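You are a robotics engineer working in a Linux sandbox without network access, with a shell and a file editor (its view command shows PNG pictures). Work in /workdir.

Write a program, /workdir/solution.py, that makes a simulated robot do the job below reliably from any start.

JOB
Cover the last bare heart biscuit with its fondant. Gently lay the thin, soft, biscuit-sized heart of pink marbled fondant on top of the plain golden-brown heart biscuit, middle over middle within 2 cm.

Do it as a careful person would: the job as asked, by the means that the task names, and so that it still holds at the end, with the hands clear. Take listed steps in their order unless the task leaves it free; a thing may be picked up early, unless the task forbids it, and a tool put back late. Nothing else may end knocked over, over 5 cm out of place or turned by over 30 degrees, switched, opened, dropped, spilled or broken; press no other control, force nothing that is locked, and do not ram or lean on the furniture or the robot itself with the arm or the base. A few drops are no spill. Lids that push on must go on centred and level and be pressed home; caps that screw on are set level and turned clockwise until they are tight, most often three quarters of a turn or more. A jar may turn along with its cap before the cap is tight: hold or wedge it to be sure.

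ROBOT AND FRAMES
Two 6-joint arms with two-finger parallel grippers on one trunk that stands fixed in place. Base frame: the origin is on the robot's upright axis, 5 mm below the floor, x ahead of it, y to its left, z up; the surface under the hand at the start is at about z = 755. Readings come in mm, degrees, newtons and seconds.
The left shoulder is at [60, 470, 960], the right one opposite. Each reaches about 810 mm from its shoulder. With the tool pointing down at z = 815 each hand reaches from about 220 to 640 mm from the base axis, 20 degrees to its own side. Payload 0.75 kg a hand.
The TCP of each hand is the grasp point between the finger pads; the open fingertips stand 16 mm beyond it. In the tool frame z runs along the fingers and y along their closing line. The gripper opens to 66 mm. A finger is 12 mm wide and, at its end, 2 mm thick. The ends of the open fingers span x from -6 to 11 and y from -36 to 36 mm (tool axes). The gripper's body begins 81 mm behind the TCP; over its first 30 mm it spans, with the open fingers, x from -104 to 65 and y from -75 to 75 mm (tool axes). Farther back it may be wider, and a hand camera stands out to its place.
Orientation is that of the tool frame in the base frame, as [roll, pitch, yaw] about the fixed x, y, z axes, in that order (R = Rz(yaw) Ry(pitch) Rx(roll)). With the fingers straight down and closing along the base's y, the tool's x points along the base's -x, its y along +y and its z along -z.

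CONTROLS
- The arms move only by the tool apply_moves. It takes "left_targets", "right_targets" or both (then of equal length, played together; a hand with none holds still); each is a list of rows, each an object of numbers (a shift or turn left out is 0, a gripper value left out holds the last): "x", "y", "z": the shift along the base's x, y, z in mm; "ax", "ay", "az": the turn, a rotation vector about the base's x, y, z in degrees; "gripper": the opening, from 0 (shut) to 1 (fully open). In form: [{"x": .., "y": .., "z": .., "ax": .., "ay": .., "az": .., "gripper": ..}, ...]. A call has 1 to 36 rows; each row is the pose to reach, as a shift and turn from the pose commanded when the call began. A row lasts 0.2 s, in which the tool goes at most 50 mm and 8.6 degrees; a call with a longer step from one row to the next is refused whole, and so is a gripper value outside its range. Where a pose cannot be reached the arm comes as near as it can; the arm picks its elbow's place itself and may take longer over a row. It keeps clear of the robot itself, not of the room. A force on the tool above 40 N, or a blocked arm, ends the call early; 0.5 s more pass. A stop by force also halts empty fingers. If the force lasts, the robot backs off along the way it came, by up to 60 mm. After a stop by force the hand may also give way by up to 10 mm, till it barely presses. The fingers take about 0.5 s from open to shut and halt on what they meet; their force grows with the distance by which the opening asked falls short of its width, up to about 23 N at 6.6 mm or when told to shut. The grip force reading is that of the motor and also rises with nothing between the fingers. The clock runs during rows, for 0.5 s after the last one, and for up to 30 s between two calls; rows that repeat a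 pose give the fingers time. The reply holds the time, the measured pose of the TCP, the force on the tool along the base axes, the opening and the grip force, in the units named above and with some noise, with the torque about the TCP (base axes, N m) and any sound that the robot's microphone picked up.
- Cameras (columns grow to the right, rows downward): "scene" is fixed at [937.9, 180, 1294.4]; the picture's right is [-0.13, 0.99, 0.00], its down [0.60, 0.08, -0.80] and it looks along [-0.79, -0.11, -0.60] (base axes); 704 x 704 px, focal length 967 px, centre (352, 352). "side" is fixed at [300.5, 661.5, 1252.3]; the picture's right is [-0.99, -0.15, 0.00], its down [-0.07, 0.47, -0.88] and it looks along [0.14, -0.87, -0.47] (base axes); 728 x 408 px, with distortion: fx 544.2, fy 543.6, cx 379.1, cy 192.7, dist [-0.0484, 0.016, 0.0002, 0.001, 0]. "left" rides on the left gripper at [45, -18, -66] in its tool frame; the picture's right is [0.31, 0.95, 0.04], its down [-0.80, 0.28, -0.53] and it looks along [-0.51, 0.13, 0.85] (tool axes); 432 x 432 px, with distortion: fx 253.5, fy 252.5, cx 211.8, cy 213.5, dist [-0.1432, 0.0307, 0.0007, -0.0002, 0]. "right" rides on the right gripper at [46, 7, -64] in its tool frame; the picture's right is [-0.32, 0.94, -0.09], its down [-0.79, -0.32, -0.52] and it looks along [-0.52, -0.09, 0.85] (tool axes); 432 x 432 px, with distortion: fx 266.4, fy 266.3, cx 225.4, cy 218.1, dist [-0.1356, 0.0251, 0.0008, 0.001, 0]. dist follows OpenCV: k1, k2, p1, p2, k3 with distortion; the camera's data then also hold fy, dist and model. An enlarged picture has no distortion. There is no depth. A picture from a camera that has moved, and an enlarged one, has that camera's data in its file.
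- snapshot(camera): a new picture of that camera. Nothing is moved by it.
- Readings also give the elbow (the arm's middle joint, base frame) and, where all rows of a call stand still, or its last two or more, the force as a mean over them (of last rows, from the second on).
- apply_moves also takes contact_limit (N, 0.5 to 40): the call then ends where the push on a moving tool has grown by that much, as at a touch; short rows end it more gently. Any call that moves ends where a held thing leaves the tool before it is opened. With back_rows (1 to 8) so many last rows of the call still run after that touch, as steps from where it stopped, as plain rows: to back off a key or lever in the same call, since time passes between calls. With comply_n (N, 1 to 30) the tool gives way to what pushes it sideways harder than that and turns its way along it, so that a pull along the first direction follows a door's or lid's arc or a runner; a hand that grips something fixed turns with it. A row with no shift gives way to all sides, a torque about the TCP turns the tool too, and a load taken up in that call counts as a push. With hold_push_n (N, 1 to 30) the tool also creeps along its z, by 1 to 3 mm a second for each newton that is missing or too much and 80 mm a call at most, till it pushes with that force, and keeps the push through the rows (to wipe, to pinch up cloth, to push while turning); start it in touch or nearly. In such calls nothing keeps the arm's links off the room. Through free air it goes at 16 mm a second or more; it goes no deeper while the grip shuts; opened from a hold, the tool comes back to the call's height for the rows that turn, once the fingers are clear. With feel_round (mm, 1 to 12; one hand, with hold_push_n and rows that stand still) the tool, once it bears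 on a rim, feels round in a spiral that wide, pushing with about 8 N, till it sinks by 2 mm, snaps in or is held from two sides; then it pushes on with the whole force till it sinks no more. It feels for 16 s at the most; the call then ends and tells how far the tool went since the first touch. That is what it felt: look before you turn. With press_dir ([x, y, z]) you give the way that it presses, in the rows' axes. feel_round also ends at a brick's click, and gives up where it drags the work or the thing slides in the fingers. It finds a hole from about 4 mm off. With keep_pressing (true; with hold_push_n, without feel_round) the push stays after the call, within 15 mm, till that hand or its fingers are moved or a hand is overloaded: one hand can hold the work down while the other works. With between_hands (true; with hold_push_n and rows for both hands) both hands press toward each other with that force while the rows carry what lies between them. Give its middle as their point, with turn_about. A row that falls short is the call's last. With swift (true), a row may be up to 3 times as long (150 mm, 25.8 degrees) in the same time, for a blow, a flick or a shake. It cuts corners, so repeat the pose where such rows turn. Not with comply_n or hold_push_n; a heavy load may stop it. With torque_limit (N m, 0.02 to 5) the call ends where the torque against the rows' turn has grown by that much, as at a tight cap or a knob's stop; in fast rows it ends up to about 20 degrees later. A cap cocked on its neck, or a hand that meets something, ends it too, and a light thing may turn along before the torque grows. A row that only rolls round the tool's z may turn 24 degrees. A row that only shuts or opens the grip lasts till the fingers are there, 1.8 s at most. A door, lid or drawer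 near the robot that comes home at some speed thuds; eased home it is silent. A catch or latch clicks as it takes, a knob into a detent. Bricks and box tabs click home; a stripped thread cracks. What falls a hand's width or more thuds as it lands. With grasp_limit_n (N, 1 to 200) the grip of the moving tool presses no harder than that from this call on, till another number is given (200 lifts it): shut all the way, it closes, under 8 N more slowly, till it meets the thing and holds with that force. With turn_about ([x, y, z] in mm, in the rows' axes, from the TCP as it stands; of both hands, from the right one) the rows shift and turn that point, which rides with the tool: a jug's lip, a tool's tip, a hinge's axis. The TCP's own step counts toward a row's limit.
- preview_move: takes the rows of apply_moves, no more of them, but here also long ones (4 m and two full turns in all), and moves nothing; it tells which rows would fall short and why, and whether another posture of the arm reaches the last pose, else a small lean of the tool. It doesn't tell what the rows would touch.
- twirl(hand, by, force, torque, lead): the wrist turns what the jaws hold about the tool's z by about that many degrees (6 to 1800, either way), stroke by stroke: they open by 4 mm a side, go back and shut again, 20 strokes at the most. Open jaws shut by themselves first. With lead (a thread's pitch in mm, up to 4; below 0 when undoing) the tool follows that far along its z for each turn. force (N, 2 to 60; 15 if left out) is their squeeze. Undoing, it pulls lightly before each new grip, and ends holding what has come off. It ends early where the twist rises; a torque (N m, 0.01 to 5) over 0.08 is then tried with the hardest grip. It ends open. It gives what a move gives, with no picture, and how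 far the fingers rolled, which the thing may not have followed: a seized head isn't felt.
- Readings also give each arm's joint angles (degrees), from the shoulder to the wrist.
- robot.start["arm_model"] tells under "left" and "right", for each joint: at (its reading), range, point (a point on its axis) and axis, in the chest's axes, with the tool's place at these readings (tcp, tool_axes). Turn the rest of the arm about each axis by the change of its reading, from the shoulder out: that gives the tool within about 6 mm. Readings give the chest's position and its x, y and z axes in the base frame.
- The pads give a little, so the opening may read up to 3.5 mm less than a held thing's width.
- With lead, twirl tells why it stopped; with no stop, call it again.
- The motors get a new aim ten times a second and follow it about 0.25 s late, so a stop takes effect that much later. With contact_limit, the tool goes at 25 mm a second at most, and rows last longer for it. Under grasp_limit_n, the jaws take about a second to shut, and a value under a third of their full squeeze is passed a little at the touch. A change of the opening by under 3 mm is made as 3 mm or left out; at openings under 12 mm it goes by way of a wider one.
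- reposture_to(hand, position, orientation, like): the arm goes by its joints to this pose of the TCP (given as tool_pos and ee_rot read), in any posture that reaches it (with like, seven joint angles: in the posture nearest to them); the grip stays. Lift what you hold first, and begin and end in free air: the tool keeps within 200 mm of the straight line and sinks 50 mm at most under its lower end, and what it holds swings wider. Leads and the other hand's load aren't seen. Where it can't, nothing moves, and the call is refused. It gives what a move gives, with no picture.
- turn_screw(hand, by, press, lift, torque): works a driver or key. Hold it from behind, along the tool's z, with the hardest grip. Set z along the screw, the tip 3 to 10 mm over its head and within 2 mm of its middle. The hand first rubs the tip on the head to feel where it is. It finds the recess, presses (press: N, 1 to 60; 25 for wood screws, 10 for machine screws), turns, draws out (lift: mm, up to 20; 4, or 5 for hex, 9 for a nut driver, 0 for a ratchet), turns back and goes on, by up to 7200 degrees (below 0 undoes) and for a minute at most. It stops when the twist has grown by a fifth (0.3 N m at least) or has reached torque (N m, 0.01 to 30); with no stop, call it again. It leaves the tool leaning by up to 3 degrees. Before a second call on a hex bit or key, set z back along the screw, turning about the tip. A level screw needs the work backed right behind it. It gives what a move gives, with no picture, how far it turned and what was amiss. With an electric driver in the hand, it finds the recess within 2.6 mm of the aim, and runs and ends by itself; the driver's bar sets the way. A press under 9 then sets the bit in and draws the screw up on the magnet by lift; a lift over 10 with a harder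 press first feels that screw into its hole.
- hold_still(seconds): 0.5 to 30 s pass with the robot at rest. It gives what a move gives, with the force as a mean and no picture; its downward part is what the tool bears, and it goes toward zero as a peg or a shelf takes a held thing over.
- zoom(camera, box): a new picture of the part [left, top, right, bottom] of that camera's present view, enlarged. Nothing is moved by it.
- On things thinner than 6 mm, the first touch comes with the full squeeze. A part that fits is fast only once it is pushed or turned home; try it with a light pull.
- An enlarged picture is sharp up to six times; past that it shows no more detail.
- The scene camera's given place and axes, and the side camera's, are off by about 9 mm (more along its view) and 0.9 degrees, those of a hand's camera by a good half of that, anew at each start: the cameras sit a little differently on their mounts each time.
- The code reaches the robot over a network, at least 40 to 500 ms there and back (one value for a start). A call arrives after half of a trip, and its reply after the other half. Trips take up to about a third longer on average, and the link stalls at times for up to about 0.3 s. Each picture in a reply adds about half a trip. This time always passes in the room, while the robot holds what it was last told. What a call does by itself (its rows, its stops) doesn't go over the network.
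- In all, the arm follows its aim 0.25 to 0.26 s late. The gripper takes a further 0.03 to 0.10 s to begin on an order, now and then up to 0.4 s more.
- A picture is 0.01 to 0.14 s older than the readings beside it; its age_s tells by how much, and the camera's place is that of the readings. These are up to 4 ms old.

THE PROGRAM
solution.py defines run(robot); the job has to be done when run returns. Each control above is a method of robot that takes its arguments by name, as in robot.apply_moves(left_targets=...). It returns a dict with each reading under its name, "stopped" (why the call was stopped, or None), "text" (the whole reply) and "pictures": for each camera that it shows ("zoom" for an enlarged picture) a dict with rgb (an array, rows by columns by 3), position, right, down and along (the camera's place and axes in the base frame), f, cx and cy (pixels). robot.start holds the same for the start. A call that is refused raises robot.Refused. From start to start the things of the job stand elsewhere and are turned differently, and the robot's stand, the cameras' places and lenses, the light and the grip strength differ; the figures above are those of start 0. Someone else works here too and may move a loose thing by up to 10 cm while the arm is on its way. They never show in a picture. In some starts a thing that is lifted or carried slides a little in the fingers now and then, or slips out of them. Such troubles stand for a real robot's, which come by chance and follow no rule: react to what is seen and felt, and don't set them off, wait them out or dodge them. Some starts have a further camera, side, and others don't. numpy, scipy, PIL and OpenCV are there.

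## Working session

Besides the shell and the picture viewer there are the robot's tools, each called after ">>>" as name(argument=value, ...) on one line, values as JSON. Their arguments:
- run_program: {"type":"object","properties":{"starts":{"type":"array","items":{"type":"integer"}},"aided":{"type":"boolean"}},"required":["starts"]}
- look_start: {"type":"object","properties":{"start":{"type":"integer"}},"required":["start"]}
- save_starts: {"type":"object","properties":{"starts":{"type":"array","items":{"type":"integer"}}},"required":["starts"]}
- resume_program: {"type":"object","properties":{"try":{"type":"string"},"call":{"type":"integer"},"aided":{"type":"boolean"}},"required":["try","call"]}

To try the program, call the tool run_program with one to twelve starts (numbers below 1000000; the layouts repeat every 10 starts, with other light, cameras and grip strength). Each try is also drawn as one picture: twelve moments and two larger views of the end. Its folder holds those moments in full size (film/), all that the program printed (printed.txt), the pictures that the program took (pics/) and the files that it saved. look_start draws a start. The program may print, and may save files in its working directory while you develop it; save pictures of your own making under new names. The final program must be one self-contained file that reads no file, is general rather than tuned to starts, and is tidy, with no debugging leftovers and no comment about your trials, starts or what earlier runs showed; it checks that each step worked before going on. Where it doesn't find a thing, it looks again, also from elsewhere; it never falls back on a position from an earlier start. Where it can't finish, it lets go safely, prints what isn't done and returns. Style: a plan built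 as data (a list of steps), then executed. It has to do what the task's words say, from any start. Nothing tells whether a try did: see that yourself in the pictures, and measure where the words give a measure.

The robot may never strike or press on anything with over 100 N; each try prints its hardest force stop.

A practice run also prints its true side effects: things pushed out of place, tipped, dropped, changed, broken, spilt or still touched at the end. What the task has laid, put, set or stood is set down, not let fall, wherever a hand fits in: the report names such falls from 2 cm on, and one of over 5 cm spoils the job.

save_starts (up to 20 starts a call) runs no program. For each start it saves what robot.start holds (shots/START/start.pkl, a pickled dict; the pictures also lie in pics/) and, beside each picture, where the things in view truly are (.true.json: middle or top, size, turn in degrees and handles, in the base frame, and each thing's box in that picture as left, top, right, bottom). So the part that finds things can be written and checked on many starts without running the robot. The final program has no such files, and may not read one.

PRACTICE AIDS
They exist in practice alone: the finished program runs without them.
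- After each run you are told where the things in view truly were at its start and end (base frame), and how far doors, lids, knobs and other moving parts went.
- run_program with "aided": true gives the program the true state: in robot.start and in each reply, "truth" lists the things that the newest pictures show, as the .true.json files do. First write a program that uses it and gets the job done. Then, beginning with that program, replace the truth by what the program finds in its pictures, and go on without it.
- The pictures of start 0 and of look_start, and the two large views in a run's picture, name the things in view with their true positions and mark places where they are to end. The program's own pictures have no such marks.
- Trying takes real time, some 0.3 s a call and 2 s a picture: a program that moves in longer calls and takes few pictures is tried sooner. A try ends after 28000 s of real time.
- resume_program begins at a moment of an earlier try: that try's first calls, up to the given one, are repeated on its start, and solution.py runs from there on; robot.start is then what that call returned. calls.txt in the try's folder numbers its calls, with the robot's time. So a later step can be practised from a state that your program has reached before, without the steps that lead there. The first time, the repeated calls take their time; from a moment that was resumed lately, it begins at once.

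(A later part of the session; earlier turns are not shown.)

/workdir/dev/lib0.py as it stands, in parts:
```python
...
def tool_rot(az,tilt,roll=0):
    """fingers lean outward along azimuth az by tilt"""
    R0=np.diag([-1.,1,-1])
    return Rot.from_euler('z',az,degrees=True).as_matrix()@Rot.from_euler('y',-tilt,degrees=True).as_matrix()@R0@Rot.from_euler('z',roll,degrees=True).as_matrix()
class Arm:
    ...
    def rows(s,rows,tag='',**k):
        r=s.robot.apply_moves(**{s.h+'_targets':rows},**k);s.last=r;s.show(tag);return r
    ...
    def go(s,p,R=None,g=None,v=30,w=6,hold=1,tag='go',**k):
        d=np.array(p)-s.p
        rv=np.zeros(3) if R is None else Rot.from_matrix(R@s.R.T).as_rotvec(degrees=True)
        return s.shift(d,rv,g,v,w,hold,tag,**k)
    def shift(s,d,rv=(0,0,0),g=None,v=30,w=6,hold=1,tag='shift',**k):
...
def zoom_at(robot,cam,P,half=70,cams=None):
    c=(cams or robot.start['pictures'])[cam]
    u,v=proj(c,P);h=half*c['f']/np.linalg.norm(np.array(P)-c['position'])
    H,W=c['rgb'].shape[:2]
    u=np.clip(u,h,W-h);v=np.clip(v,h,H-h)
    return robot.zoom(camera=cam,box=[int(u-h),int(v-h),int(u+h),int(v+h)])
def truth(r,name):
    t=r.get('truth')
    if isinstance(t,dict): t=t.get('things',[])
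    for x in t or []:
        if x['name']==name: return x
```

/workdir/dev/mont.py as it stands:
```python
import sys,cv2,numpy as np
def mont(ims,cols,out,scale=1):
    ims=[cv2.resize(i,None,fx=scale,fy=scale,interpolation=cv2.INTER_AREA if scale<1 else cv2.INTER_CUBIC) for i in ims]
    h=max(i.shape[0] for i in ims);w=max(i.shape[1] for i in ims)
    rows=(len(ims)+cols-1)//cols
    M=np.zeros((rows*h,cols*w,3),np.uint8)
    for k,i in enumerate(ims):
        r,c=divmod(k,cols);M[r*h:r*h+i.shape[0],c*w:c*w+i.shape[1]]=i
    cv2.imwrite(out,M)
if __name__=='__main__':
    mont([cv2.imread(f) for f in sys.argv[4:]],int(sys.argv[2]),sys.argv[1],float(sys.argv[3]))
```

```bash
cd /workdir; cat $(ls -d runs/* | tail -1)/printed.txt | sed 's/STOP None \[\]//; s/w 30.0 0.[0-9]//; s/,//g' | head -64
```

```text
target [579.  -2. 844.]
go t 3.4 p [574.3 0.3 837.2] [-179.3 39.2 137.5] F [-18.8 15.3 2.7]  q [42.2 56.3 0.0 50.2 1.5 34.3 -1.5] 
still t 4.8 p [574.4 0.3 837.2] [-179.3 39.3 137.6] F [-17.8 15.3 3.6]  q [42.2 56.3 0.0 50.2 1.5 34.3 -1.5] 
still t 6.2 p [574.4 0.3 837.2] [-179.3 39.3 137.6] F [-18.6 15.2 3.4]  q [42.2 56.3 0.0 50.2 1.5 34.3 -1.5] 
still t 7.6 p [574.4 0.3 837.2] [-179.3 39.3 137.6] F [-18.9 15.5 3.6]  q [42.2 56.3 0.0 50.2 1.5 34.3 -1.5] 
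dn2 t 8.4 p [574.5 0.1 837.0] [-179.3 39.3 137.5] F [-17.0 13.7 4.2]  q [42.2 56.3 0.0 50.2 1.6 34.2 -1.6] 
dn2 t 9.2 p [574.6 0.1 834.2] [-179.3 39.3 137.5] F [-17.2 14.5 4.5]  q [42.2 56.6 0.0 50.2 1.6 34.0 -1.6] 
dn2 t 10.1 p [575.2 -0.5 834.9] [-179.3 39.7 137.6] F [-5.4 4.6 4.5]  q [42.2 56.6 0.0 50.3 1.6 33.6 -1.6] 
dn2 t 10.9 p [575.3 -0.5 832.8] [-179.3 39.6 137.6] F [-8.6 8.0 3.4]  q [42.2 56.8 0.0 50.2 1.6 33.4 -1.6] 
dn2 t 11.7 p [575.9 -1.0 833.2] [-179.3 40.0 137.6] F [0.1 -0.7 5.0]  q [42.2 56.8 0.0 50.3 1.6 33.0 -1.6] 
dn2 t 12.5 p [576.0 -1.1 831.0] [-179.3 40.0 137.6] F [0.7 -1.0 5.4]  q [42.2 57.0 0.0 50.3 1.6 32.8 -1.6] 
dn2 t 13.3 p [576.1 -1.3 829.3] [-179.3 40.0 137.6] F [0.7 -1.6 4.4]  q [42.2 57.2 0.0 50.3 1.6 32.6 -1.6] 
dn2 t 14.1 p [576.0 -1.3 827.6] [-179.3 40.0 137.6] F [0.7 -1.3 4.3]  q [42.2 57.4 0.0 50.3 1.6 32.4 -1.6] 
still t 15.5 p [576.0 -1.3 827.5] [-179.3 40.0 137.6] F [0.8 -1.4 4.8]  q [42.2 57.4 0.0 50.3 1.6 32.4 -1.6] 
still t 16.9 p [576.0 -1.3 827.5] [-179.3 40.0 137.6] F [-0.4 -1.7 5.2]  q [42.2 57.4 0.0 50.3 1.6 32.4 -1.6] 
up2 t 17.7 p [576.0 -1.3 827.5] [-179.3 40.0 137.6] F [-0.9 -0.2 4.3]  q [42.2 57.4 0.0 50.3 1.6 32.4 -1.6] 
up2 t 18.6 p [576.0 -1.3 827.4] [-179.3 40.0 137.6] F [-2.0 -0.1 1.9]  q [42.2 57.4 0.0 50.3 1.6 32.4 -1.6] 
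up2 t 19.4 p [575.7 -1.0 827.1] [-179.3 39.8 137.6] F [-2.4 0.7 0.9]  q [42.2 57.4 0.0 50.3 1.6 32.6 -1.6] 
up2 t 20.2 p [575.5 -0.3 826.4] [-179.3 39.5 137.5] F [-4.2 2.5 0.5]  q [42.1 57.4 0.0 50.3 1.7 32.9 -1.7] 
up2 t 21.0 p [574.9 -0.0 826.0] [-179.3 39.2 137.5] F [-16.5 13.6 0.0]  q [42.1 57.4 0.0 50.2 1.7 33.3 -1.7] 
up2 t 21.8 p [574.4 0.4 825.5] [-179.3 38.9 137.5] F [-13.7 11.6 -1.6]  q [42.1 57.4 0.0 50.1 1.7 33.6 -1.7] 
up2 t 22.6 p [574.2 0.5 825.4] [-179.3 38.8 137.5] F [-13.8 11.5 -0.9]  q [42.1 57.4 0.0 50.1 1.7 33.8 -1.7] 
up2 t 23.4 p [573.5 1.2 824.7] [-179.3 38.5 137.5] F [-8.7 8.1 -3.2]  q [42.1 57.4 0.0 50.1 1.7 34.0 -1.7] 
still t 24.8 p [573.5 1.3 824.7] [-179.3 38.5 137.5] F [-8.2 8.8 -2.5]  q [42.1 57.4 0.0 50.1 1.7 34.0 -1.7] 
still t 26.2 p [573.5 1.3 824.7] [-179.3 38.5 137.5] F [-9.2 8.6 -1.8]  q [42.1 57.4 0.0 50.1 1.7 34.0 -1.7] 
in2 t 27.1 p [572.5 2.3 822.4] [-179.3 38.2 137.5] F [17.1 -15.7 -3.2]  q [42.1 57.4 0.0 50.5 1.7 33.9 -1.7] 
in2 t 27.9 p [570.4 4.3 817.1] [-179.3 37.8 137.5] F [18.7 -18.7 -4.0]  q [42.1 57.3 0.0 51.5 1.7 33.4 -1.7] 
in2 t 28.7 p [568.6 6.2 813.4] [-179.3 37.5 137.5] F [21.7 -21.1 -6.0]  q [42.1 57.1 0.0 52.5 1.7 32.9 -1.7] 
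in2 t 29.5 p [566.7 7.9 812.8] [-179.3 37.4 137.6] F [21.8 -20.4 -5.7]  q [42.1 56.6 0.0 53.8 1.7 32.3 -1.7] 
in2 t 30.3 p [565.3 8.7 813.1] [-179.3 37.4 137.6] F [21.8 -19.3 -6.3]  q [42.1 56.1 0.0 54.6 1.7 31.9 -1.8] 
out2 t 31.1 p [565.7 8.4 813.6] [-179.3 37.5 137.6] F [-3.4 3.7 -5.9]  q [42.1 56.1 0.0 54.5 1.7 31.9 -1.7] 
out2 t 32.0 p [568.3 6.3 819.2] [-179.3 38.1 137.6] F [-7.5 7.0 -4.4]  q [42.1 56.2 0.0 53.5 1.7 32.3 -1.7] 
out2 t 32.8 p [570.7 4.1 825.2] [-179.3 38.6 137.5] F [-10.2 9.1 -2.8]  q [42.1 56.2 0.0 52.4 1.7 32.8 -1.7] 
out2 t 33.6 p [573.2 2.0 831.2] [-179.3 39.1 137.5] F [-15.5 13.6 0.3]  q [42.1 56.3 0.0 51.3 1.7 33.3 -1.7] 
out2 t 34.5 p [574.7 0.3 836.0] [-179.3 39.5 137.5] F [-19.1 15.2 1.4]  q [42.1 56.3 0.0 50.4 1.7 33.8 -1.7] 
l2 t 35.3 p [575.0 0.7 836.3] [-179.3 39.5 137.5] F [-17.9 13.4 1.2]  q [42.1 56.3 0.0 50.4 1.7 33.9 -1.7] 
l2 t 36.1 p [576.6 2.1 836.1] [-179.3 39.5 137.6] F [-16.3 12.9 0.5]  q [41.9 56.3 0.0 50.4 1.9 33.9 -2.0] 
l2 t 36.9 p [578.0 3.9 836.3] [-179.3 39.5 137.5] F [-16.0 13.0 2.0]  q [41.6 56.4 0.0 50.3 2.1 33.9 -2.5] 
l2 t 37.7 p [579.6 5.5 836.3] [-179.3 39.5 137.6] F [-16.8 12.9 1.0]  q [41.4 56.4 0.0 50.3 2.4 33.9 -2.9] 
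l2 t 38.5 p [580.7 6.8 836.2] [-179.3 39.5 137.6] F [-5.7 4.1 0.8]  q [41.2 56.3 0.0 50.4 2.6 33.9 -3.1] 
r2 t 39.3 p [580.7 6.8 836.2] [-179.3 39.5 137.6] F [-7.6 5.8 1.0]  q [41.2 56.3 0.0 50.4 2.6 33.9 -3.1] 
r2 t 40.1 p [581.2 6.7 836.9] [-179.3 39.5 137.7] F [-17.9 17.9 1.0]  q [41.2 56.4 0.0 50.2 2.4 34.0 -2.9] 
r2 t 41.0 p [580.1 5.3 837.3] [-179.3 39.6 137.7] F [-14.7 13.6 1.9]  q [41.4 56.4 0.0 50.1 2.2 34.0 -2.6] 
r2 t 41.8 p [578.8 3.5 837.3] [-179.3 39.6 137.7] F [-16.1 16.3 1.9]  q [41.6 56.4 0.0 50.1 2.0 34.0 -2.2] 
r2 t 42.6 p [577.2 1.8 837.6] [-179.3 39.6 137.7] F [-16.4 15.5 3.7]  q [41.9 56.3 0.0 50.1 1.7 34.0 -1.8] 
shift t 44.4 p [577.5 0.7 798.0] [-179.4 39.9 137.6] F [-1.6 1.6 6.1]  q [42.0 60.2 0.0 50.5 1.8 29.5 -1.9] 
dn2 t 45.2 p [577.1 1.0 795.4] [-179.4 39.7 137.7] F [-6.5 5.8 5.5]  q [42.0 60.4 0.0 50.5 1.8 29.4 -1.9] 
dn2 t 46.0 p [577.3 0.9 793.7] [-179.4 39.8 137.7] F [-4.1 4.6 4.7]  q [42.0 60.6 0.0 50.5 1.8 29.1 -1.9] 
dn2 t 46.8 p [577.3 0.9 791.7] [-179.4 39.8 137.7] F [-2.6 2.9 4.9]  q [42.0 60.8 0.0 50.5 1.8 28.9 -1.9] 
dn2 t 47.6 p [577.6 0.8 791.2] [-179.4 40.0 137.7] F [2.6 -2.3 4.5]  q [42.0 60.9 0.0 50.6 1.8 28.6 -1.9] 
dn2 t 48.4 p [576.7 1.5 786.1] [-179.4 39.7 137.7] F [-5.7 6.0 4.5]  q [42.0 61.3 0.0 50.6 1.8 28.5 -1.9] 
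dn2 t 49.2 p [576.7 1.5 784.5] [-179.3 39.7 137.7] F [-6.3 5.8 4.7]  q [42.0 61.5 0.0 50.6 1.8 28.3 -1.9] 
dn2 t 50.1 p [576.6 1.5 782.5] [-179.3 39.7 137.7] F [-6.4 6.0 5.6]  q [42.0 61.7 0.0 50.6 1.8 28.1 -1.9] 
dn2 t 50.9 p [576.7 1.4 779.9] [-179.3 39.7 137.8] F [-6.9 6.0 5.5]  q [42.0 62.0 0.0 50.6 1.9 27.8 -1.9] 
dn2 t 51.7 p [576.7 1.5 778.3] [-179.3 39.7 137.8] F [-7.3 5.8 6.3]  q [42.0 62.1 0.0 50.6 1.9 27.7 -1.9] 
dn2 t 52.5 p [577.2 1.1 779.0] [-179.3 40.0 137.7] F [0.9 -1.4 4.4]  q [42.0 62.1 0.0 50.6 2.0 27.3 -2.0] 
dn2 t 53.4 p [576.6 1.3 775.6] [-179.3 39.8 137.7] F [-6.6 6.0 6.4]  q [42.0 62.4 0.0 50.6 2.0 27.3 -2.1] 
dn2 t 54.2 p [576.5 1.5 774.0] [-179.3 39.8 137.7] F [-6.5 7.0 6.0]  q [42.0 62.6 0.0 50.6 2.0 27.1 -2.1] 
dn2 t 55.0 p [576.7 1.3 774.0] [-179.3 39.9 137.7] F [-15.0 13.8 8.3]  q [42.0 62.6 0.0 50.5 2.0 27.0 -2.1] 
dn2 t 55.9 p [577.4 0.7 774.0] [-179.3 40.1 137.7] F [-17.1 15.3 10.1]  q [41.9 62.7 0.0 50.3 2.0 26.9 -2.1] 
dn2 t 56.7 p [578.1 0.3 773.7] [-179.3 40.4 137.7] F [-11.2 10.0 9.7]  q [41.9 62.8 0.0 50.4 2.0 26.5 -2.1] 
dn2 t 57.5 p [578.6 -0.4 773.7] [-179.4 40.6 137.6] F [-14.6 13.8 11.0]  q [41.9 63.0 0.0 50.0 2.0 26.5 -2.1] 
dn2 t 58.3 p [579.3 -0.7 773.7] [-179.4 40.9 137.6] F [-4.8 3.5 10.1]  q [41.9 63.1 0.0 50.1 2.0 26.0 -2.2] 
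dn2 t 59.1 p [579.7 -1.0 773.7] [-179.5 41.0 137.5] F [-15.3 14.4 12.7]  q [41.9 63.2 0.0 49.9 2.0 26.0 -2.3] 
```

```bash
cd /workdir; cat >> dev/lib0.py <<'E'
class Kin:
    def __init__(s,start,h='left'):
        m=start['arm_model'][h];s.idx=[0,1,3,4,5,6]
        c=np.array(start['chest position'])
        s.q0=np.array(m['at'])[s.idx];s.pt=np.array(m['point'])[s.idx]+c
        ax=np.array(m['axis'])[s.idx];s.ax=ax/np.linalg.norm(ax,axis=1)[:,None]
        s.tcp=np.array(m['tcp'])+c;s.R0=Rot.from_matrix(np.array(m['tool_axes']).T).as_matrix();s.rng=np.array(m['range'])[s.idx]
    def fk(s,q):
        R=np.eye(3);t=np.zeros(3);P=[];A=[]
        for p,a,d in zip(s.pt,s.ax,np.array(q)-s.q0):
            P.append(R@p+t);A.append(R@a)
            Q=Rot.from_rotvec(a*d,degrees=True).as_matrix()
            t=t+R@(p-Q@p);R=R@Q
        p=R@s.tcp+t;A=np.array(A)
        return p,R@s.R0,np.vstack([np.cross(A,p-np.array(P)).T,A.T])
    def tau(s,r,h='left'):
        q=np.array(r[h+'_joint angles'])[s.idx];J=s.fk(q)[2]
        return J.T@np.r_[np.array(r.get(h+'_mean force',r[h+'_force']))/1000,r[h+'_moment']]
def _show(s,tag):
    r=s.last;h=s.h
    if not hasattr(s,'kin'): s.kin=Kin(s.robot.start,h)
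    f=lambda v,n=1:' '.join(f'{x:.{n}f}' for x in v)
    print(tag,'p',f(r[h+'_tool_pos']),'|',f(r[h+'_ee_rot']),'|F',f(r.get(h+'_mean force',r[h+'_force'])),'|w',r[h+'_width'],r[h+'_gripper_force'],'|q',f(np.array(r[h+'_joint angles'])[s.kin.idx]),'|tau',f(s.kin.tau(r,h),2),r['stopped'] or '')
Arm.show=_show
E
cat > dev/e3.py <<'E'
def run(robot):
    a=Arm(robot)
    F=np.array(truth(robot.start,'fondant heart')['centre'])
    def look(P,tag,hand=True):
        r=zoom_at(robot,'scene',P+[0,8,0],55); print(tag,truth(r,'fondant heart'))
        if hand: robot.zoom(camera='left',box=[130,80,370,320])
    az=np.degrees(np.arctan2(F[1]-470,F[0]-60))
    R=tool_rot(az,20)
    a.go(F+[0,0,80]-R[:,2]*30,R,g=34)
    a.go(F+[0,0,30]-R[:,2]*16,R)
    a.go(F+[0,0,8]-R[:,2]*16,R)
    for i in range(9): a.shift([0,0,-1.5],hold=2,tag='dn')
    look(F,'touch')
    for g in (28,22,16,0):
        a.rows([{'gripper':g/66}]*3,grasp_limit_n=5,tag='g')
        look(F,'pinch',g in(22,0))
    a.shift([0,0,60],v=5)
    look(F+[0,0,20],'lift')
E
cat dev/lib0.py dev/e3.py > solution.py
cat > dev/v.py <<'E'
import sys;sys.path.insert(0,'/workdir/dev')
from mont import *
import glob,os
d=sorted(glob.glob('/workdir/runs/*'))[-int(os.environ.get('K',1))]
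size=int(sys.argv[1]) if len(sys.argv)>1 else 400
cols=int(sys.argv[2]) if len(sys.argv)>2 else 4
fs=[f for f in sorted(glob.glob(d+'/pics/*.png')) if '/000_' not in f]
if len(sys.argv)>3: fs=eval('fs['+sys.argv[3]+']')
ims=[]
for f in fs:
    i=cv2.imread(f);k=size/max(i.shape);i=cv2.resize(i,None,fx=k,fy=k,interpolation=cv2.INTER_AREA)
    i=(255*(i/255.)**0.7).astype(np.uint8)
    cv2.putText(i,os.path.basename(f)[:-4],(4,14),0,.5,(0,255,255),1);ims.append(i)
mont(ims,cols,'/workdir/dev/m.png');print(d,len(fs))
E
```

```text
(no output)
```

>>> run_program(starts=[0], aided=true)

```text
start 0: the program ran to its end; ended at 28 s after 27 calls; force stops 0; side effects: fondant heart is still touched; picture: runs/004_start0/film.png
truly, at the start (base frame, mm): fondant heart middle [559.0, 58.0, 764.0]; plain heart biscuit middle [483.0, 80.0, 776.0], turned -9.0 degrees; stitching wheel middle [293.0, -69.0, 760.0], turned -85.0 degrees; toothed wheel middle [286.0, 2.0, 759.0], turned to -0.0 degrees (shut 0.0, open 360.0); phone stand middle [426.0, -168.0, 977.0], turned 19.0 degrees; teddy bear biscuit middle [422.0, 223.0, 776.0], turned 96.0 degrees; water pot middle [342.0, 269.0, 772.0], turned 98.0 degrees; teddy bear biscuit middle [461.0, 272.0, 776.0], turned 96.0 degrees; cooling rack middle [445.0, 164.0, 764.0], turned 49.0 degrees; teddy bear biscuit middle [468.0, 182.0, 776.0], turned 96.0 degrees; teddy bear biscuit middle [510.0, 229.0, 776.0], turned 96.0 degrees; water brush middle [408.0, 429.0, 760.0], turned 52.0 degrees; teddy bear biscuit middle [591.0, 233.0, 776.0], turned 96.0 degrees; lustre dust pot middle [526.0, 408.0, 761.0], turned 152.0 degrees; fondant smoother middle [513.0, -306.0, 779.0], turned 62.0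 degrees; fondant board middle [633.0, 24.0, 759.0], turned 33.0 degrees
truly, at the end (base frame, mm): fondant heart middle [550.0, 60.0, 786.0]; plain heart biscuit middle [483.0, 80.0, 776.0], turned -9.0 degrees; fondant board middle [633.0, 24.0, 759.0], turned 33.0 degrees; teddy bear biscuit middle [468.0, 182.0, 776.0], turned 96.0 degrees; cooling rack middle [445.0, 164.0, 764.0], turned 49.0 degrees; teddy bear biscuit middle [510.0, 229.0, 776.0], turned 96.0 degrees; teddy bear biscuit middle [591.0, 233.0, 776.0], turned 96.0 degrees; stitching wheel middle [293.0, -69.0, 760.0], turned -85.0 degrees; toothed wheel middle [286.0, 2.0, 759.0], turned to -0.0 degrees (shut 0.0, open 360.0); teddy bear biscuit middle [422.0, 223.0, 776.0], turned 96.0 degrees; phone stand middle [426.0, -168.0, 977.0], turned 19.0 degrees; teddy bear biscuit middle [461.0, 272.0, 776.0], turned 96.0 degrees; teddy bear cutter middle [660.0, -172.0, 763.0], turned 61.0 degrees; heart cutter middle [753.0, -119.0, 765.0], turned 144.0 degrees; water pot middle [342.0, 269.0, 772.0], turned 98.0 degrees; rolling pin middle [834.0, 193.0, 768.0], turned -83.0 degrees
truly, parts that move: toothed wheel turns from 0 (shut) to 360 (open) degrees: -0 at the start, -0 to -0 on the way, -0 at the end
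4 0.62 0.05 
dn p 556.3 59.8 784.2 | 179.8 20.7 140.4 |F 4.4 -2.9 4.7 |w 33.8 0.0 |q 39.6 59.0 49.0 -0.2 51.4 0.1 |tau -0.36 -3.55 -2.73 -0.02 -0.89 0.02 
dn p 555.6 60.3 782.5 | 179.8 20.7 140.4 |F 4.3 -2.2 4.5 |w 33.8 0.1 |q 39.6 59.0 49.3 -0.2 51.1 0.1 |tau -0.68 -3.59 -2.80 -0.06 -1.08 0.02 
dn p 555.0 60.5 779.2 | 179.8 20.4 140.4 |F -11.4 10.3 4.6 |w 33.8 0.0 |q 39.7 59.3 49.2 -0.2 51.1 0.1 |tau -0.42 -0.01 2.89 -0.02 2.74 0.04 
dn p 555.3 60.3 778.7 | 179.8 20.5 140.4 |F -6.4 6.4 5.4 |w 33.8 0.1 |q 39.7 59.4 49.3 -0.2 50.9 0.1 |tau -0.52 -1.45 1.03 -0.09 1.70 0.02 
dn p 555.2 60.5 778.3 | 179.8 20.5 140.4 |F -10.9 9.6 5.9 |w 33.8 0.1 |q 39.7 59.4 49.3 -0.2 50.9 0.1 |tau -0.26 -0.70 2.47 -0.01 2.74 0.02 
touch {'name': 'fondant heart', 'centre': [559.0, 58.0, 764.0], 'corners': [[525.0, 52.0, 763.0], [570.0, 28.0, 764.0], [581.0, 76.0, 764.0], [564.0, 90.0, 765.0]], 'top_z': 766.0}
g p 556.1 59.6 777.8 | 179.7 20.7 140.4 |F -5.6 5.3 4.9 |w 25.8 0.1 |q 39.7 59.6 49.0 -0.5 50.7 0.4 |tau -0.33 -1.97 0.21 0.01 0.88 0.03 
pinch {'name': 'fondant heart', 'centre': [560.0, 57.0, 764.0], 'corners': [[525.0, 52.0, 763.0], [570.0, 26.0, 764.0], [581.0, 74.0, 764.0], [564.0, 89.0, 764.0]], 'top_z': 766.0}
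g p 556.2 59.6 777.8 | 179.6 20.7 140.4 |F -6.3 6.1 4.0 |w 20.5 0.2 |q 39.7 59.6 49.0 -0.5 50.7 0.4 |tau -0.42 -1.19 0.86 -0.02 1.17 0.02 
pinch {'name': 'fondant heart', 'centre': [559.0, 56.0, 764.0], 'corners': [[525.0, 54.0, 763.0], [573.0, 25.0, 764.0], [585.0, 42.0, 764.0], [560.0, 87.0, 764.0]], 'top_z': 767.0}
g p 556.2 59.7 777.8 | 179.6 20.7 140.4 |F -6.1 5.9 4.2 |w 14.8 0.4 |q 39.7 59.6 49.0 -0.5 50.7 0.4 |tau -0.44 -1.36 0.72 -0.01 1.11 0.03 
pinch {'name': 'fondant heart', 'centre': [559.0, 56.0, 765.0], 'corners': [[525.0, 54.0, 763.0], [573.0, 24.0, 765.0], [585.0, 43.0, 764.0], [560.0, 86.0, 764.0]], 'top_z': 768.0}
g p 556.2 59.7 777.8 | 179.6 20.7 140.4 |F -6.3 6.0 4.1 |w 0.0 5.1 |q 39.7 59.6 49.0 -0.5 50.7 0.4 |tau -0.38 -1.22 0.85 0.01 1.18 0.02 
pinch {'name': 'fondant heart', 'centre': [559.0, 55.0, 765.0], 'corners': [[527.0, 53.0, 768.0], [573.0, 23.0, 765.0], [586.0, 41.0, 764.0], [557.0, 83.0, 764.0]], 'top_z': 771.0}
shift p 550.6 64.3 804.6 | 179.6 17.7 140.4 |F -0.2 1.1 -7.3 |w 0.0 4.6 |q 39.7 57.7 46.8 -0.6 57.8 0.4 |tau -0.45 4.37 2.38 -0.07 0.20 0.01 
lift {'name': 'fondant heart', 'centre': [550.0, 60.0, 786.0], 'corners': [[520.0, 59.0, 795.0], [554.0, 31.0, 775.0], [571.0, 49.0, 773.0], [551.0, 87.0, 781.0]], 'top_z': 799.0}
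```

```bash
cd /workdir; head -12 $(ls -d runs/* | tail -1)/printed.txt; python3 dev/v.py 360 5
```

```text
go p 547.6 68.1 868.5 | -179.3 19.5 140.6 |F -20.1 15.1 -0.8 |w 33.8 0.1 |q 39.3 50.4 48.9 0.8 61.2 -0.6 |tau 0.70 2.97 6.40 0.10 4.95 -0.00 
go p 555.9 62.9 808.4 | -179.7 19.8 140.5 |F -18.3 15.2 2.8 |w 33.8 0.0 |q 39.3 57.1 47.8 0.4 55.5 -0.6 |tau -0.09 2.26 5.75 0.04 4.72 0.04 
go p 558.1 59.8 792.3 | 179.8 20.7 140.4 |F 3.4 -2.3 4.5 |w 33.8 0.1 |q 39.5 58.7 48.0 -0.2 52.7 -0.1 |tau -0.20 -3.13 -2.27 0.01 -0.62 -0.02 
dn p 557.8 59.8 790.9 | 179.8 20.8 140.4 |F 4.6 -2.4 5.0 |w 33.8 0.1 |q 39.5 58.7 48.2 -0.2 52.4 -0.1 |tau -0.73 -3.65 -2.76 -0.11 -0.88 0.03 
dn p 557.6 60.0 789.5 | 179.8 20.8 140.4 |F 4.0 -2.5 5.3 |w 33.8 0.1 |q 39.5 58.7 48.4 -0.2 52.2 -0.1 |tau -0.40 -3.83 -2.79 -0.03 -0.85 0.03 
dn p 557.3 60.1 788.2 | 179.8 20.8 140.4 |F 4.0 -2.7 5.0 |w 33.8 0.0 |q 39.5 58.8 48.6 -0.2 51.9 0.0 |tau -0.31 -3.64 -2.69 -0.04 -0.83 0.01 
dn p 556.5 59.9 785.5 | 179.8 20.5 140.4 |F -1.9 2.7 4.9 |w 33.8 0.2 |q 39.6 59.0 48.6 -0.2 51.9 0.0 |tau -0.58 -2.24 -0.50 -0.04 0.62 0.05 
dn p 556.3 59.8 784.2 | 179.8 20.7 140.4 |F 4.4 -2.9 4.7 |w 33.8 0.0 |q 39.6 59.0 49.0 -0.2 51.4 0.1 |tau -0.36 -3.55 -2.73 -0.02 -0.89 0.02 
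dn p 555.6 60.3 782.5 | 179.8 20.7 140.4 |F 4.3 -2.2 4.5 |w 33.8 0.1 |q 39.6 59.0 49.3 -0.2 51.1 0.1 |tau -0.68 -3.59 -2.80 -0.06 -1.08 0.02 
dn p 555.0 60.5 779.2 | 179.8 20.4 140.4 |F -11.4 10.3 4.6 |w 33.8 0.0 |q 39.7 59.3 49.2 -0.2 51.1 0.1 |tau -0.42 -0.01 2.89 -0.02 2.74 0.04 
dn p 555.3 60.3 778.7 | 179.8 20.5 140.4 |F -6.4 6.4 5.4 |w 33.8 0.1 |q 39.7 59.4 49.3 -0.2 50.9 0.1 |tau -0.52 -1.45 1.03 -0.09 1.70 0.02 
dn p 555.2 60.5 778.3 | 179.8 20.5 140.4 |F -10.9 9.6 5.9 |w 33.8 0.1 |q 39.7 59.4 49.3 -0.2 50.9 0.1 |tau -0.26 -0.70 2.47 -0.01 2.74 0.02 
/workdir/runs/004_start0 10
```

View /workdir/dev/m.png

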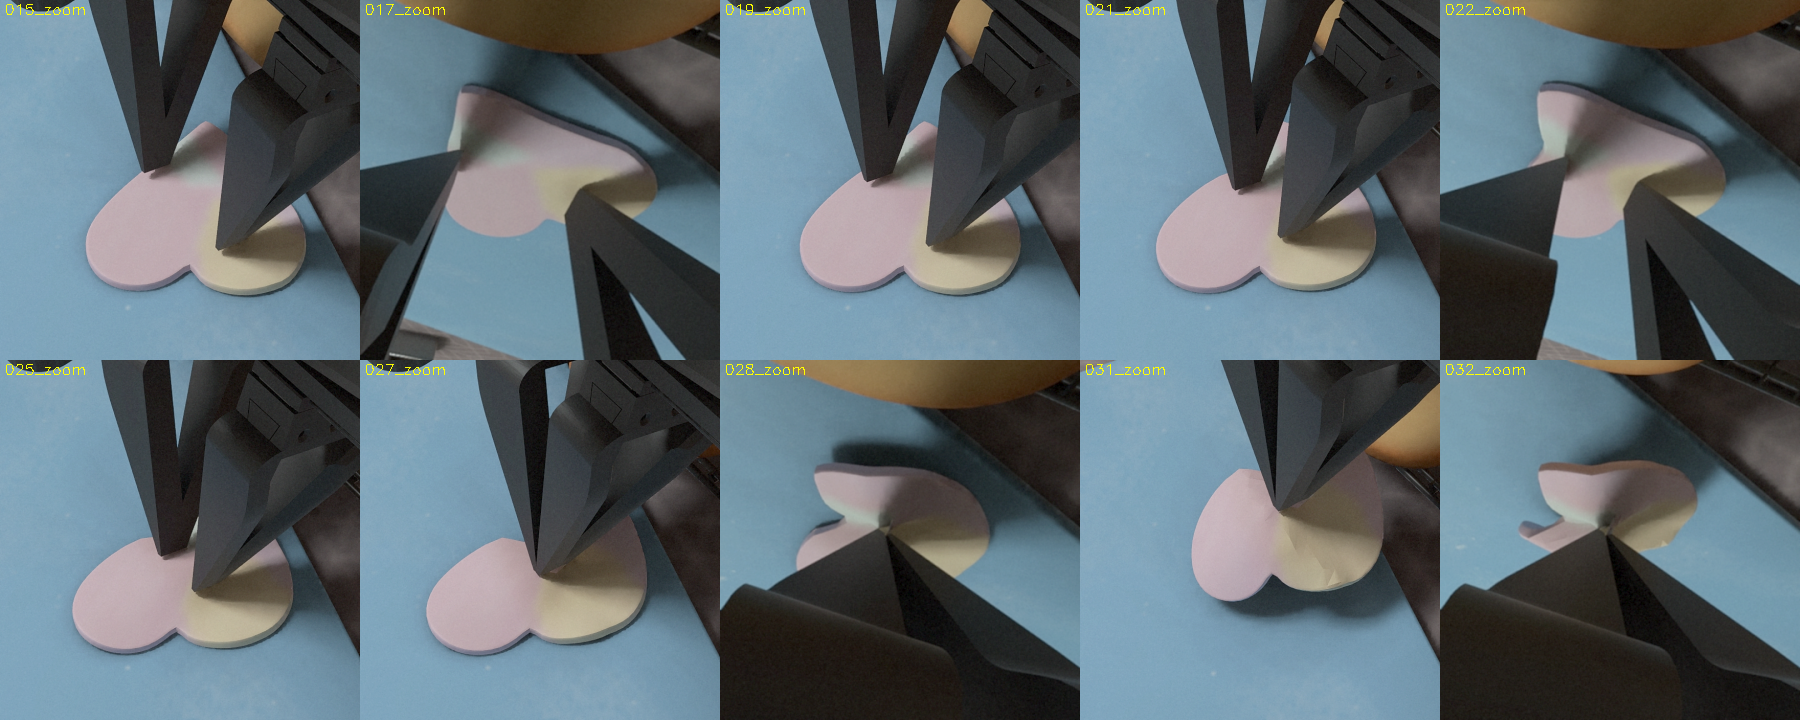

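```bash
cd /workdir; cat > dev/e4.py <<'E'
def run(robot):
    a=Arm(robot)
    F=np.array(truth(robot.start,'fondant heart')['centre']);B=np.array(truth(robot.start,'plain heart biscuit')['centre'])
    def look(P,tag,hand=True):
        r=zoom_at(robot,'scene',P+[0,8,0],55); print(tag,truth(r,'fondant heart'))
        if hand: robot.zoom(camera='left',box=[100,50,400,350])
    az=np.degrees(np.arctan2(F[1]-470,F[0]-60))
    R=tool_rot(az,20)
    a.go(F+[0,0,80]-R[:,2]*30,R,g=22)
    a.go(F+[2,2,30]-R[:,2]*16,R)
    a.go(F+[2,2,8]-R[:,2]*16,R)
    for i in range(10): a.shift([0,0,-1.5],hold=2,tag='dn')
    look(F,'touch')
    a.rows([{'gripper':0}]*3,grasp_limit_n=4,tag='g')
    look(F,'pinch')
    a.shift([0,0,90],v=5)
    look(F+[0,0,50],'lift')
    a.go(B+[0,0,45]-R[:,2]*16,R,v=10)
    look(B+[0,0,30],'over')
    a.go(B+[0,0,25]-R[:,2]*16,R,v=5)
    a.go(B+[0,0,10]-R[:,2]*16,R,v=5)
    look(B,'down')
    a.rows([{'gripper':g/66} for g in (4,8,12,16,20,24,24,24)],tag='g')
    look(B,'open')
    a.shift([0,0,90],v=5)
    look(B,'end')
    robot.hold_still(seconds=5)
    look(B,'end',False)
E
cat dev/lib0.py dev/e4.py > solution.py
```

```text
(no output)
```

>>> run_program(starts=[0], aided=true)

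```text
start 0: the program ran to its end; ended at 47 s after 36 calls; force stops 0; side effects: none; picture: runs/005_start0/film.png
truly, at the start (base frame, mm): fondant heart middle [559.0, 58.0, 764.0]; plain heart biscuit middle [483.0, 80.0, 776.0], turned -9.0 degrees; stitching wheel middle [293.0, -69.0, 760.0], turned -85.0 degrees; toothed wheel middle [286.0, 2.0, 759.0], turned to -0.0 degrees (shut 0.0, open 360.0); phone stand middle [426.0, -168.0, 977.0], turned 19.0 degrees; teddy bear biscuit middle [422.0, 223.0, 776.0], turned 96.0 degrees; water pot middle [342.0, 269.0, 772.0], turned 98.0 degrees; teddy bear biscuit middle [461.0, 272.0, 776.0], turned 96.0 degrees; cooling rack middle [445.0, 164.0, 764.0], turned 49.0 degrees; teddy bear biscuit middle [468.0, 182.0, 776.0], turned 96.0 degrees; teddy bear biscuit middle [510.0, 229.0, 776.0], turned 96.0 degrees; water brush middle [408.0, 429.0, 760.0], turned 52.0 degrees; teddy bear biscuit middle [591.0, 233.0, 776.0], turned 96.0 degrees; lustre dust pot middle [526.0, 408.0, 761.0], turned 152.0 degrees; fondant smoother middle [513.0, -306.0, 779.0], turned 62.0 degrees; fondant board middle [633.0, 24.0, 759.0], turned 33.0 degrees
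truly, at the end (base frame, mm): fondant heart middle [477.0, 74.0, 782.0]; plain heart biscuit middle [483.0, 80.0, 776.0], turned -9.0 degrees; cooling rack middle [445.0, 164.0, 764.0], turned 49.0 degrees; teddy bear biscuit middle [468.0, 182.0, 776.0], turned 96.0 degrees; teddy bear biscuit middle [422.0, 223.0, 776.0], turned 96.0 degrees; teddy bear biscuit middle [510.0, 229.0, 776.0], turned 96.0 degrees; stitching wheel middle [293.0, -69.0, 760.0], turned -85.0 degrees; fondant board middle [633.0, 24.0, 759.0], turned 33.0 degrees; toothed wheel middle [286.0, 2.0, 759.0], turned to -0.0 degrees (shut 0.0, open 360.0); teddy bear biscuit middle [461.0, 272.0, 776.0], turned 96.0 degrees; teddy bear biscuit middle [591.0, 233.0, 776.0], turned 96.0 degrees; phone stand middle [426.0, -168.0, 977.0], turned 19.0 degrees; water pot middle [342.0, 269.0, 772.0], turned 98.0 degrees; teddy bear cutter middle [660.0, -172.0, 763.0], turned 61.0 degrees; lustre dust pot middle [526.0, 408.0, 761.0], turned 152.0 degrees; heart cutter middle [753.0, -119.0, 765.0], turned 144.0 degrees
truly, parts that move: toothed wheel turns from 0 (shut) to 360 (open) degrees: -0 at the start, -0 to -0 on the way, -0 at the end
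59.4 49.6 -0.2 50.3 -0.2 |tau -0.48 -0.10 4.18 -0.05 4.04 0.02 
touch {'name': 'fondant heart', 'centre': [560.0, 58.0, 764.0], 'corners': [[525.0, 52.0, 764.0], [570.0, 27.0, 763.0], [581.0, 76.0, 765.0], [564.0, 90.0, 765.0]], 'top_z': 766.0}
g p 559.7 63.0 777.2 | 179.8 20.9 140.5 |F -4.9 4.5 5.2 |w 0.0 5.2 |q 39.2 59.7 49.0 -0.2 50.5 -0.2 |tau -0.27 -1.83 0.35 0.00 1.21 0.02 
pinch {'name': 'fondant heart', 'centre': [560.0, 56.0, 765.0], 'corners': [[529.0, 53.0, 763.0], [573.0, 24.0, 763.0], [586.0, 40.0, 765.0], [557.0, 85.0, 765.0]], 'top_z': 770.0}
shift p 555.3 66.3 833.7 | 179.7 17.9 140.6 |F -0.6 0.2 -9.0 |w 0.0 5.2 |q 39.2 56.3 44.0 -0.2 61.9 -0.1 |tau 0.15 5.43 2.95 0.04 0.26 -0.01 
lift {'name': 'fondant heart', 'centre': [553.0, 61.0, 815.0], 'corners': [[522.0, 58.0, 817.0], [554.0, 36.0, 800.0], [572.0, 72.0, 813.0], [548.0, 87.0, 818.0]], 'top_z': 827.0}
go p 481.5 83.9 846.9 | 179.7 20.7 140.4 |F 15.0 -13.9 -4.2 |w 0.0 4.7 |q 43.0 37.5 77.7 -2.2 44.2 4.8 |tau 0.08 0.53 -4.56 -0.00 -3.09 -0.01 
over {'name': 'fondant heart', 'centre': [479.0, 77.0, 828.0], 'corners': [[449.0, 74.0, 829.0], [481.0, 54.0, 812.0], [501.0, 69.0, 820.0], [475.0, 102.0, 829.0]], 'top_z': 839.0}
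go p 481.7 80.0 839.7 | -180.0 22.6 140.5 |F 2.6 -1.1 5.3 |w 0.0 4.5 |q 43.3 37.8 79.3 -2.3 40.4 5.2 |tau -0.50 -2.95 -2.26 -0.27 -0.47 -0.10 
go p 476.8 82.4 801.3 | -179.7 20.0 140.5 |F -1.3 1.3 4.4 |w 0.0 5.3 |q 43.3 41.8 79.4 -1.5 39.0 4.7 |tau -0.12 -2.14 -0.72 0.06 0.12 0.09 
down {'name': 'fondant heart', 'centre': [476.0, 74.0, 785.0], 'corners': [[444.0, 73.0, 784.0], [486.0, 42.0, 780.0], [500.0, 60.0, 782.0], [476.0, 102.0, 783.0]], 'top_z': 793.0}
g p 477.5 82.8 801.3 | 180.0 20.2 140.3 |F 2.0 -1.5 -0.6 |w 23.9 0.0 |q 43.3 41.8 79.5 -1.9 38.7 4.8 |tau -0.17 -0.47 -1.06 0.02 -0.82 0.05 
open {'name': 'fondant heart', 'centre': [477.0, 74.0, 782.0], 'corners': [[445.0, 70.0, 779.0], [491.0, 43.0, 780.0], [502.0, 61.0, 783.0], [470.0, 102.0, 781.0]], 'top_z': 787.0}
shift p 473.8 84.9 864.3 | -179.9 17.2 140.3 |F -1.6 -1.0 -7.9 |w 23.9 0.1 |q 43.3 36.7 74.7 -1.2 51.4 4.2 |tau 1.02 4.06 2.36 0.25 0.10 -0.00 
end {'name': 'fondant heart', 'centre': [477.0, 74.0, 782.0], 'corners': [[445.0, 69.0, 779.0], [491.0, 43.0, 781.0], [502.0, 62.0, 782.0], [470.0, 102.0, 781.0]], 'top_z': 787.0}
end {'name': 'fondant heart', 'centre': [477.0, 74.0, 782.0], 'corners': [[445.0, 69.0, 779.0], [491.0, 43.0, 781.0], [502.0, 62.0, 782.0], [470.0, 102.0, 781.0]], 'top_z': 787.0}
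```

```bash
cd /workdir; head -16 $(ls -d runs/* | tail -1)/printed.txt | cut -d'|' -f1-5; python3 dev/v.py 360 5
```

```text
go p 546.6 68.2 868.1 | -179.4 19.4 140.4 |F -19.5 14.6 -0.2 |w 21.7 0.1 |q 39.3 50.3 49.2 0.8 61.2 -0.6 
go p 556.9 62.4 808.8 | -179.7 19.7 140.3 |F -19.2 14.6 2.7 |w 21.7 0.0 |q 39.2 57.4 46.9 0.6 56.1 -0.8 
go p 560.3 62.1 792.3 | 179.8 21.0 140.5 |F 3.2 -3.1 4.5 |w 21.7 0.1 |q 39.2 58.5 48.3 -0.1 52.3 -0.3 
dn p 560.0 62.3 790.9 | 179.8 21.0 140.5 |F 4.0 -3.4 4.8 |w 21.7 0.0 |q 39.2 58.5 48.6 -0.1 51.9 -0.3 
dn p 560.2 62.2 789.1 | 179.8 21.0 140.5 |F 2.6 -1.9 5.1 |w 21.7 0.0 |q 39.2 58.7 48.6 -0.1 51.8 -0.2 
dn p 559.8 62.9 787.6 | 179.8 20.9 140.6 |F 4.8 -3.4 4.5 |w 21.7 0.1 |q 39.2 58.7 48.9 -0.2 51.5 -0.2 
dn p 559.1 63.5 784.4 | 179.8 20.8 140.6 |F -1.1 1.5 4.5 |w 21.7 0.2 |q 39.2 58.9 49.2 -0.2 51.2 -0.2 
dn p 559.3 63.3 784.1 | 179.8 20.9 140.6 |F -0.4 0.7 5.0 |w 21.7 0.1 |q 39.2 58.9 49.2 -0.2 51.1 -0.2 
dn p 558.5 63.9 782.0 | 179.8 20.8 140.6 |F -0.4 0.8 4.5 |w 21.7 0.0 |q 39.2 58.9 49.6 -0.2 50.7 -0.2 
dn p 557.9 64.1 779.5 | 179.8 20.6 140.6 |F -7.0 5.9 5.1 |w 21.7 0.1 |q 39.2 59.1 49.6 -0.2 50.7 -0.2 
dn p 558.0 64.2 778.4 | 179.8 20.6 140.6 |F -13.1 11.2 5.5 |w 21.7 0.0 |q 39.2 59.2 49.6 -0.2 50.6 -0.2 
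dn p 558.1 64.1 777.9 | 179.8 20.7 140.6 |F -15.1 12.4 6.1 |w 21.7 0.0 |q 39.2 59.3 49.6 -0.2 50.5 -0.2 
dn p 558.5 63.8 777.4 | 179.8 20.8 140.6 |F -16.6 14.5 7.1 |w 21.7 0.0 |q 39.2 59.4 49.6 -0.2 50.3 -0.2 
touch {'name': 'fondant heart', 'centre': [560.0, 58.0, 764.0], 'corners': [[525.0, 52.0, 764.0], [570.0, 27.0, 763.0], [581.0, 76.0, 765.0], [564.0, 90.0, 765.0]], 'top_z': 766.0}
g p 559.7 63.0 777.2 | 179.8 20.9 140.5 |F -4.9 4.5 5.2 |w 0.0 5.2 |q 39.2 59.7 49.0 -0.2 50.5 -0.2 
pinch {'name': 'fondant heart', 'centre': [560.0, 56.0, 765.0], 'corners': [[529.0, 53.0, 763.0], [573.0, 24.0, 763.0], [586.0, 40.0, 765.0], [557.0, 85.0, 765.0]], 'top_z': 770.0}
/workdir/runs/005_start0 15
```

View /workdir/dev/m.png

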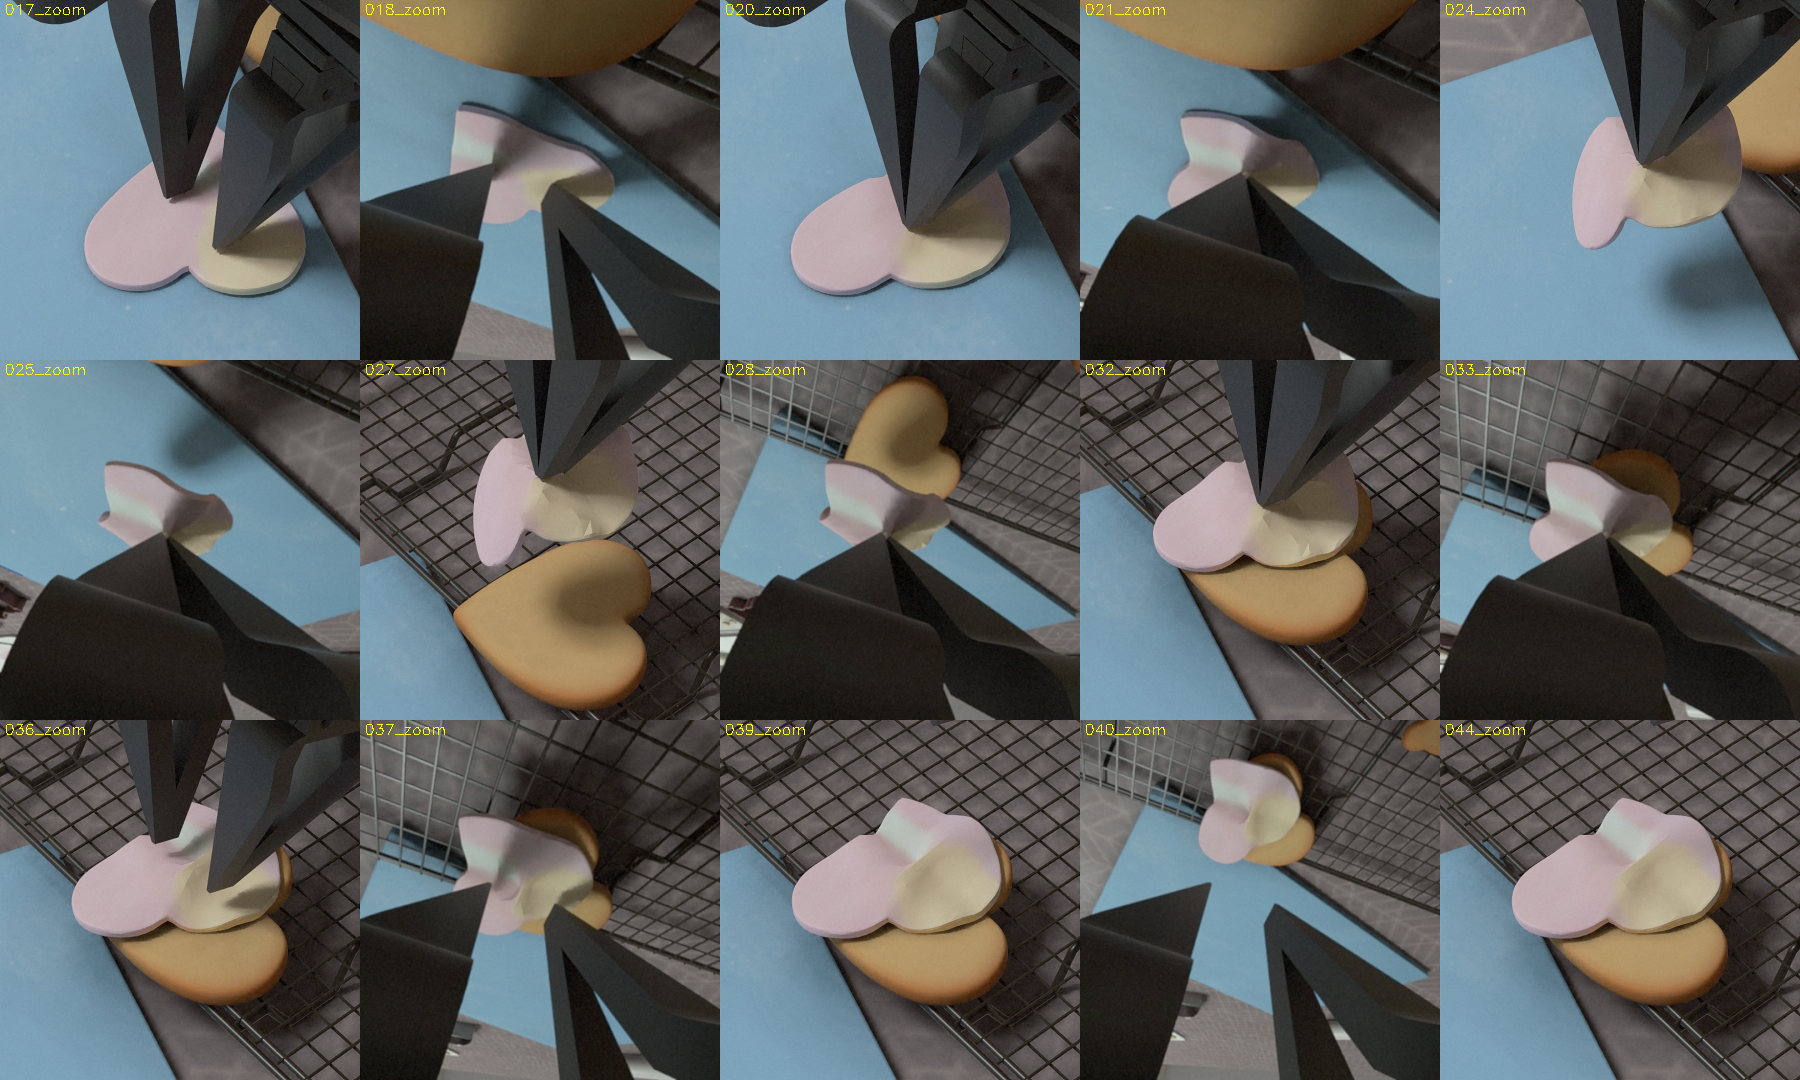

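```bash
cd /workdir; cat >> dev/lib0.py <<'E'
def _show(s,tag):
    r=s.last;h=s.h
    if not hasattr(s,'kin'): s.kin=Kin(s.robot.start,h)
    f=lambda v,n=1:' '.join(f'{x:.{n}f}' for x in v)
    q=np.array(r[h+'_joint angles'])[s.kin.idx]
    print(tag,'p',f(r[h+'_tool_pos']),'|',f(r[h+'_ee_rot']),'|F',f(r.get(h+'_mean force',r[h+'_force'])),'|w',r[h+'_width'],r[h+'_gripper_force'],'|q',f(q),'|fk',f(s.kin.fk(q)[0]-s.p),r['stopped'] or '')
Arm.show=_show
E
cat > dev/e5.py <<'E'
def run(robot):
    a=Arm(robot)
    F=np.array(truth(robot.start,'fondant heart')['centre']);B=np.array(truth(robot.start,'plain heart biscuit')['centre'])
    zoom_at(robot,'scene',F,62);zoom_at(robot,'scene',B,62)
    b=Arm(robot,'right');b.go([240,b.p[1],1000]);b.go([230,-250,1000])
    az=np.degrees(np.arctan2(B[1]-470,B[0]-60))
    R=tool_rot(az,15)
    a.go(B+[0,0,60]-R[:,2]*16,R,g=14)
    robot.zoom(camera='left',box=[60,0,372,312])
    az=np.degrees(np.arctan2(F[1]-470,F[0]-60))
    R=tool_rot(az,45)
    a.go(F+[0,0,100]-R[:,2]*60,R)
    a.go(F+[0,0,50]-R[:,2]*16,R)
    print('want',F+[0,0,50]-R[:,2]*16)
    robot.snapshot(camera='left')
    zoom_at(robot,'scene',a.p-R[:,2]*60,130)
    zoom_at(robot,'side',a.p-R[:,2]*60,130)
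    print(robot.preview_move(left_targets=[{'x':10.*k,'y':-10.*k} for k in range(1,8)])['text'])
E
cat dev/lib0.py dev/e5.py > solution.py
```

```text
(no output)
```

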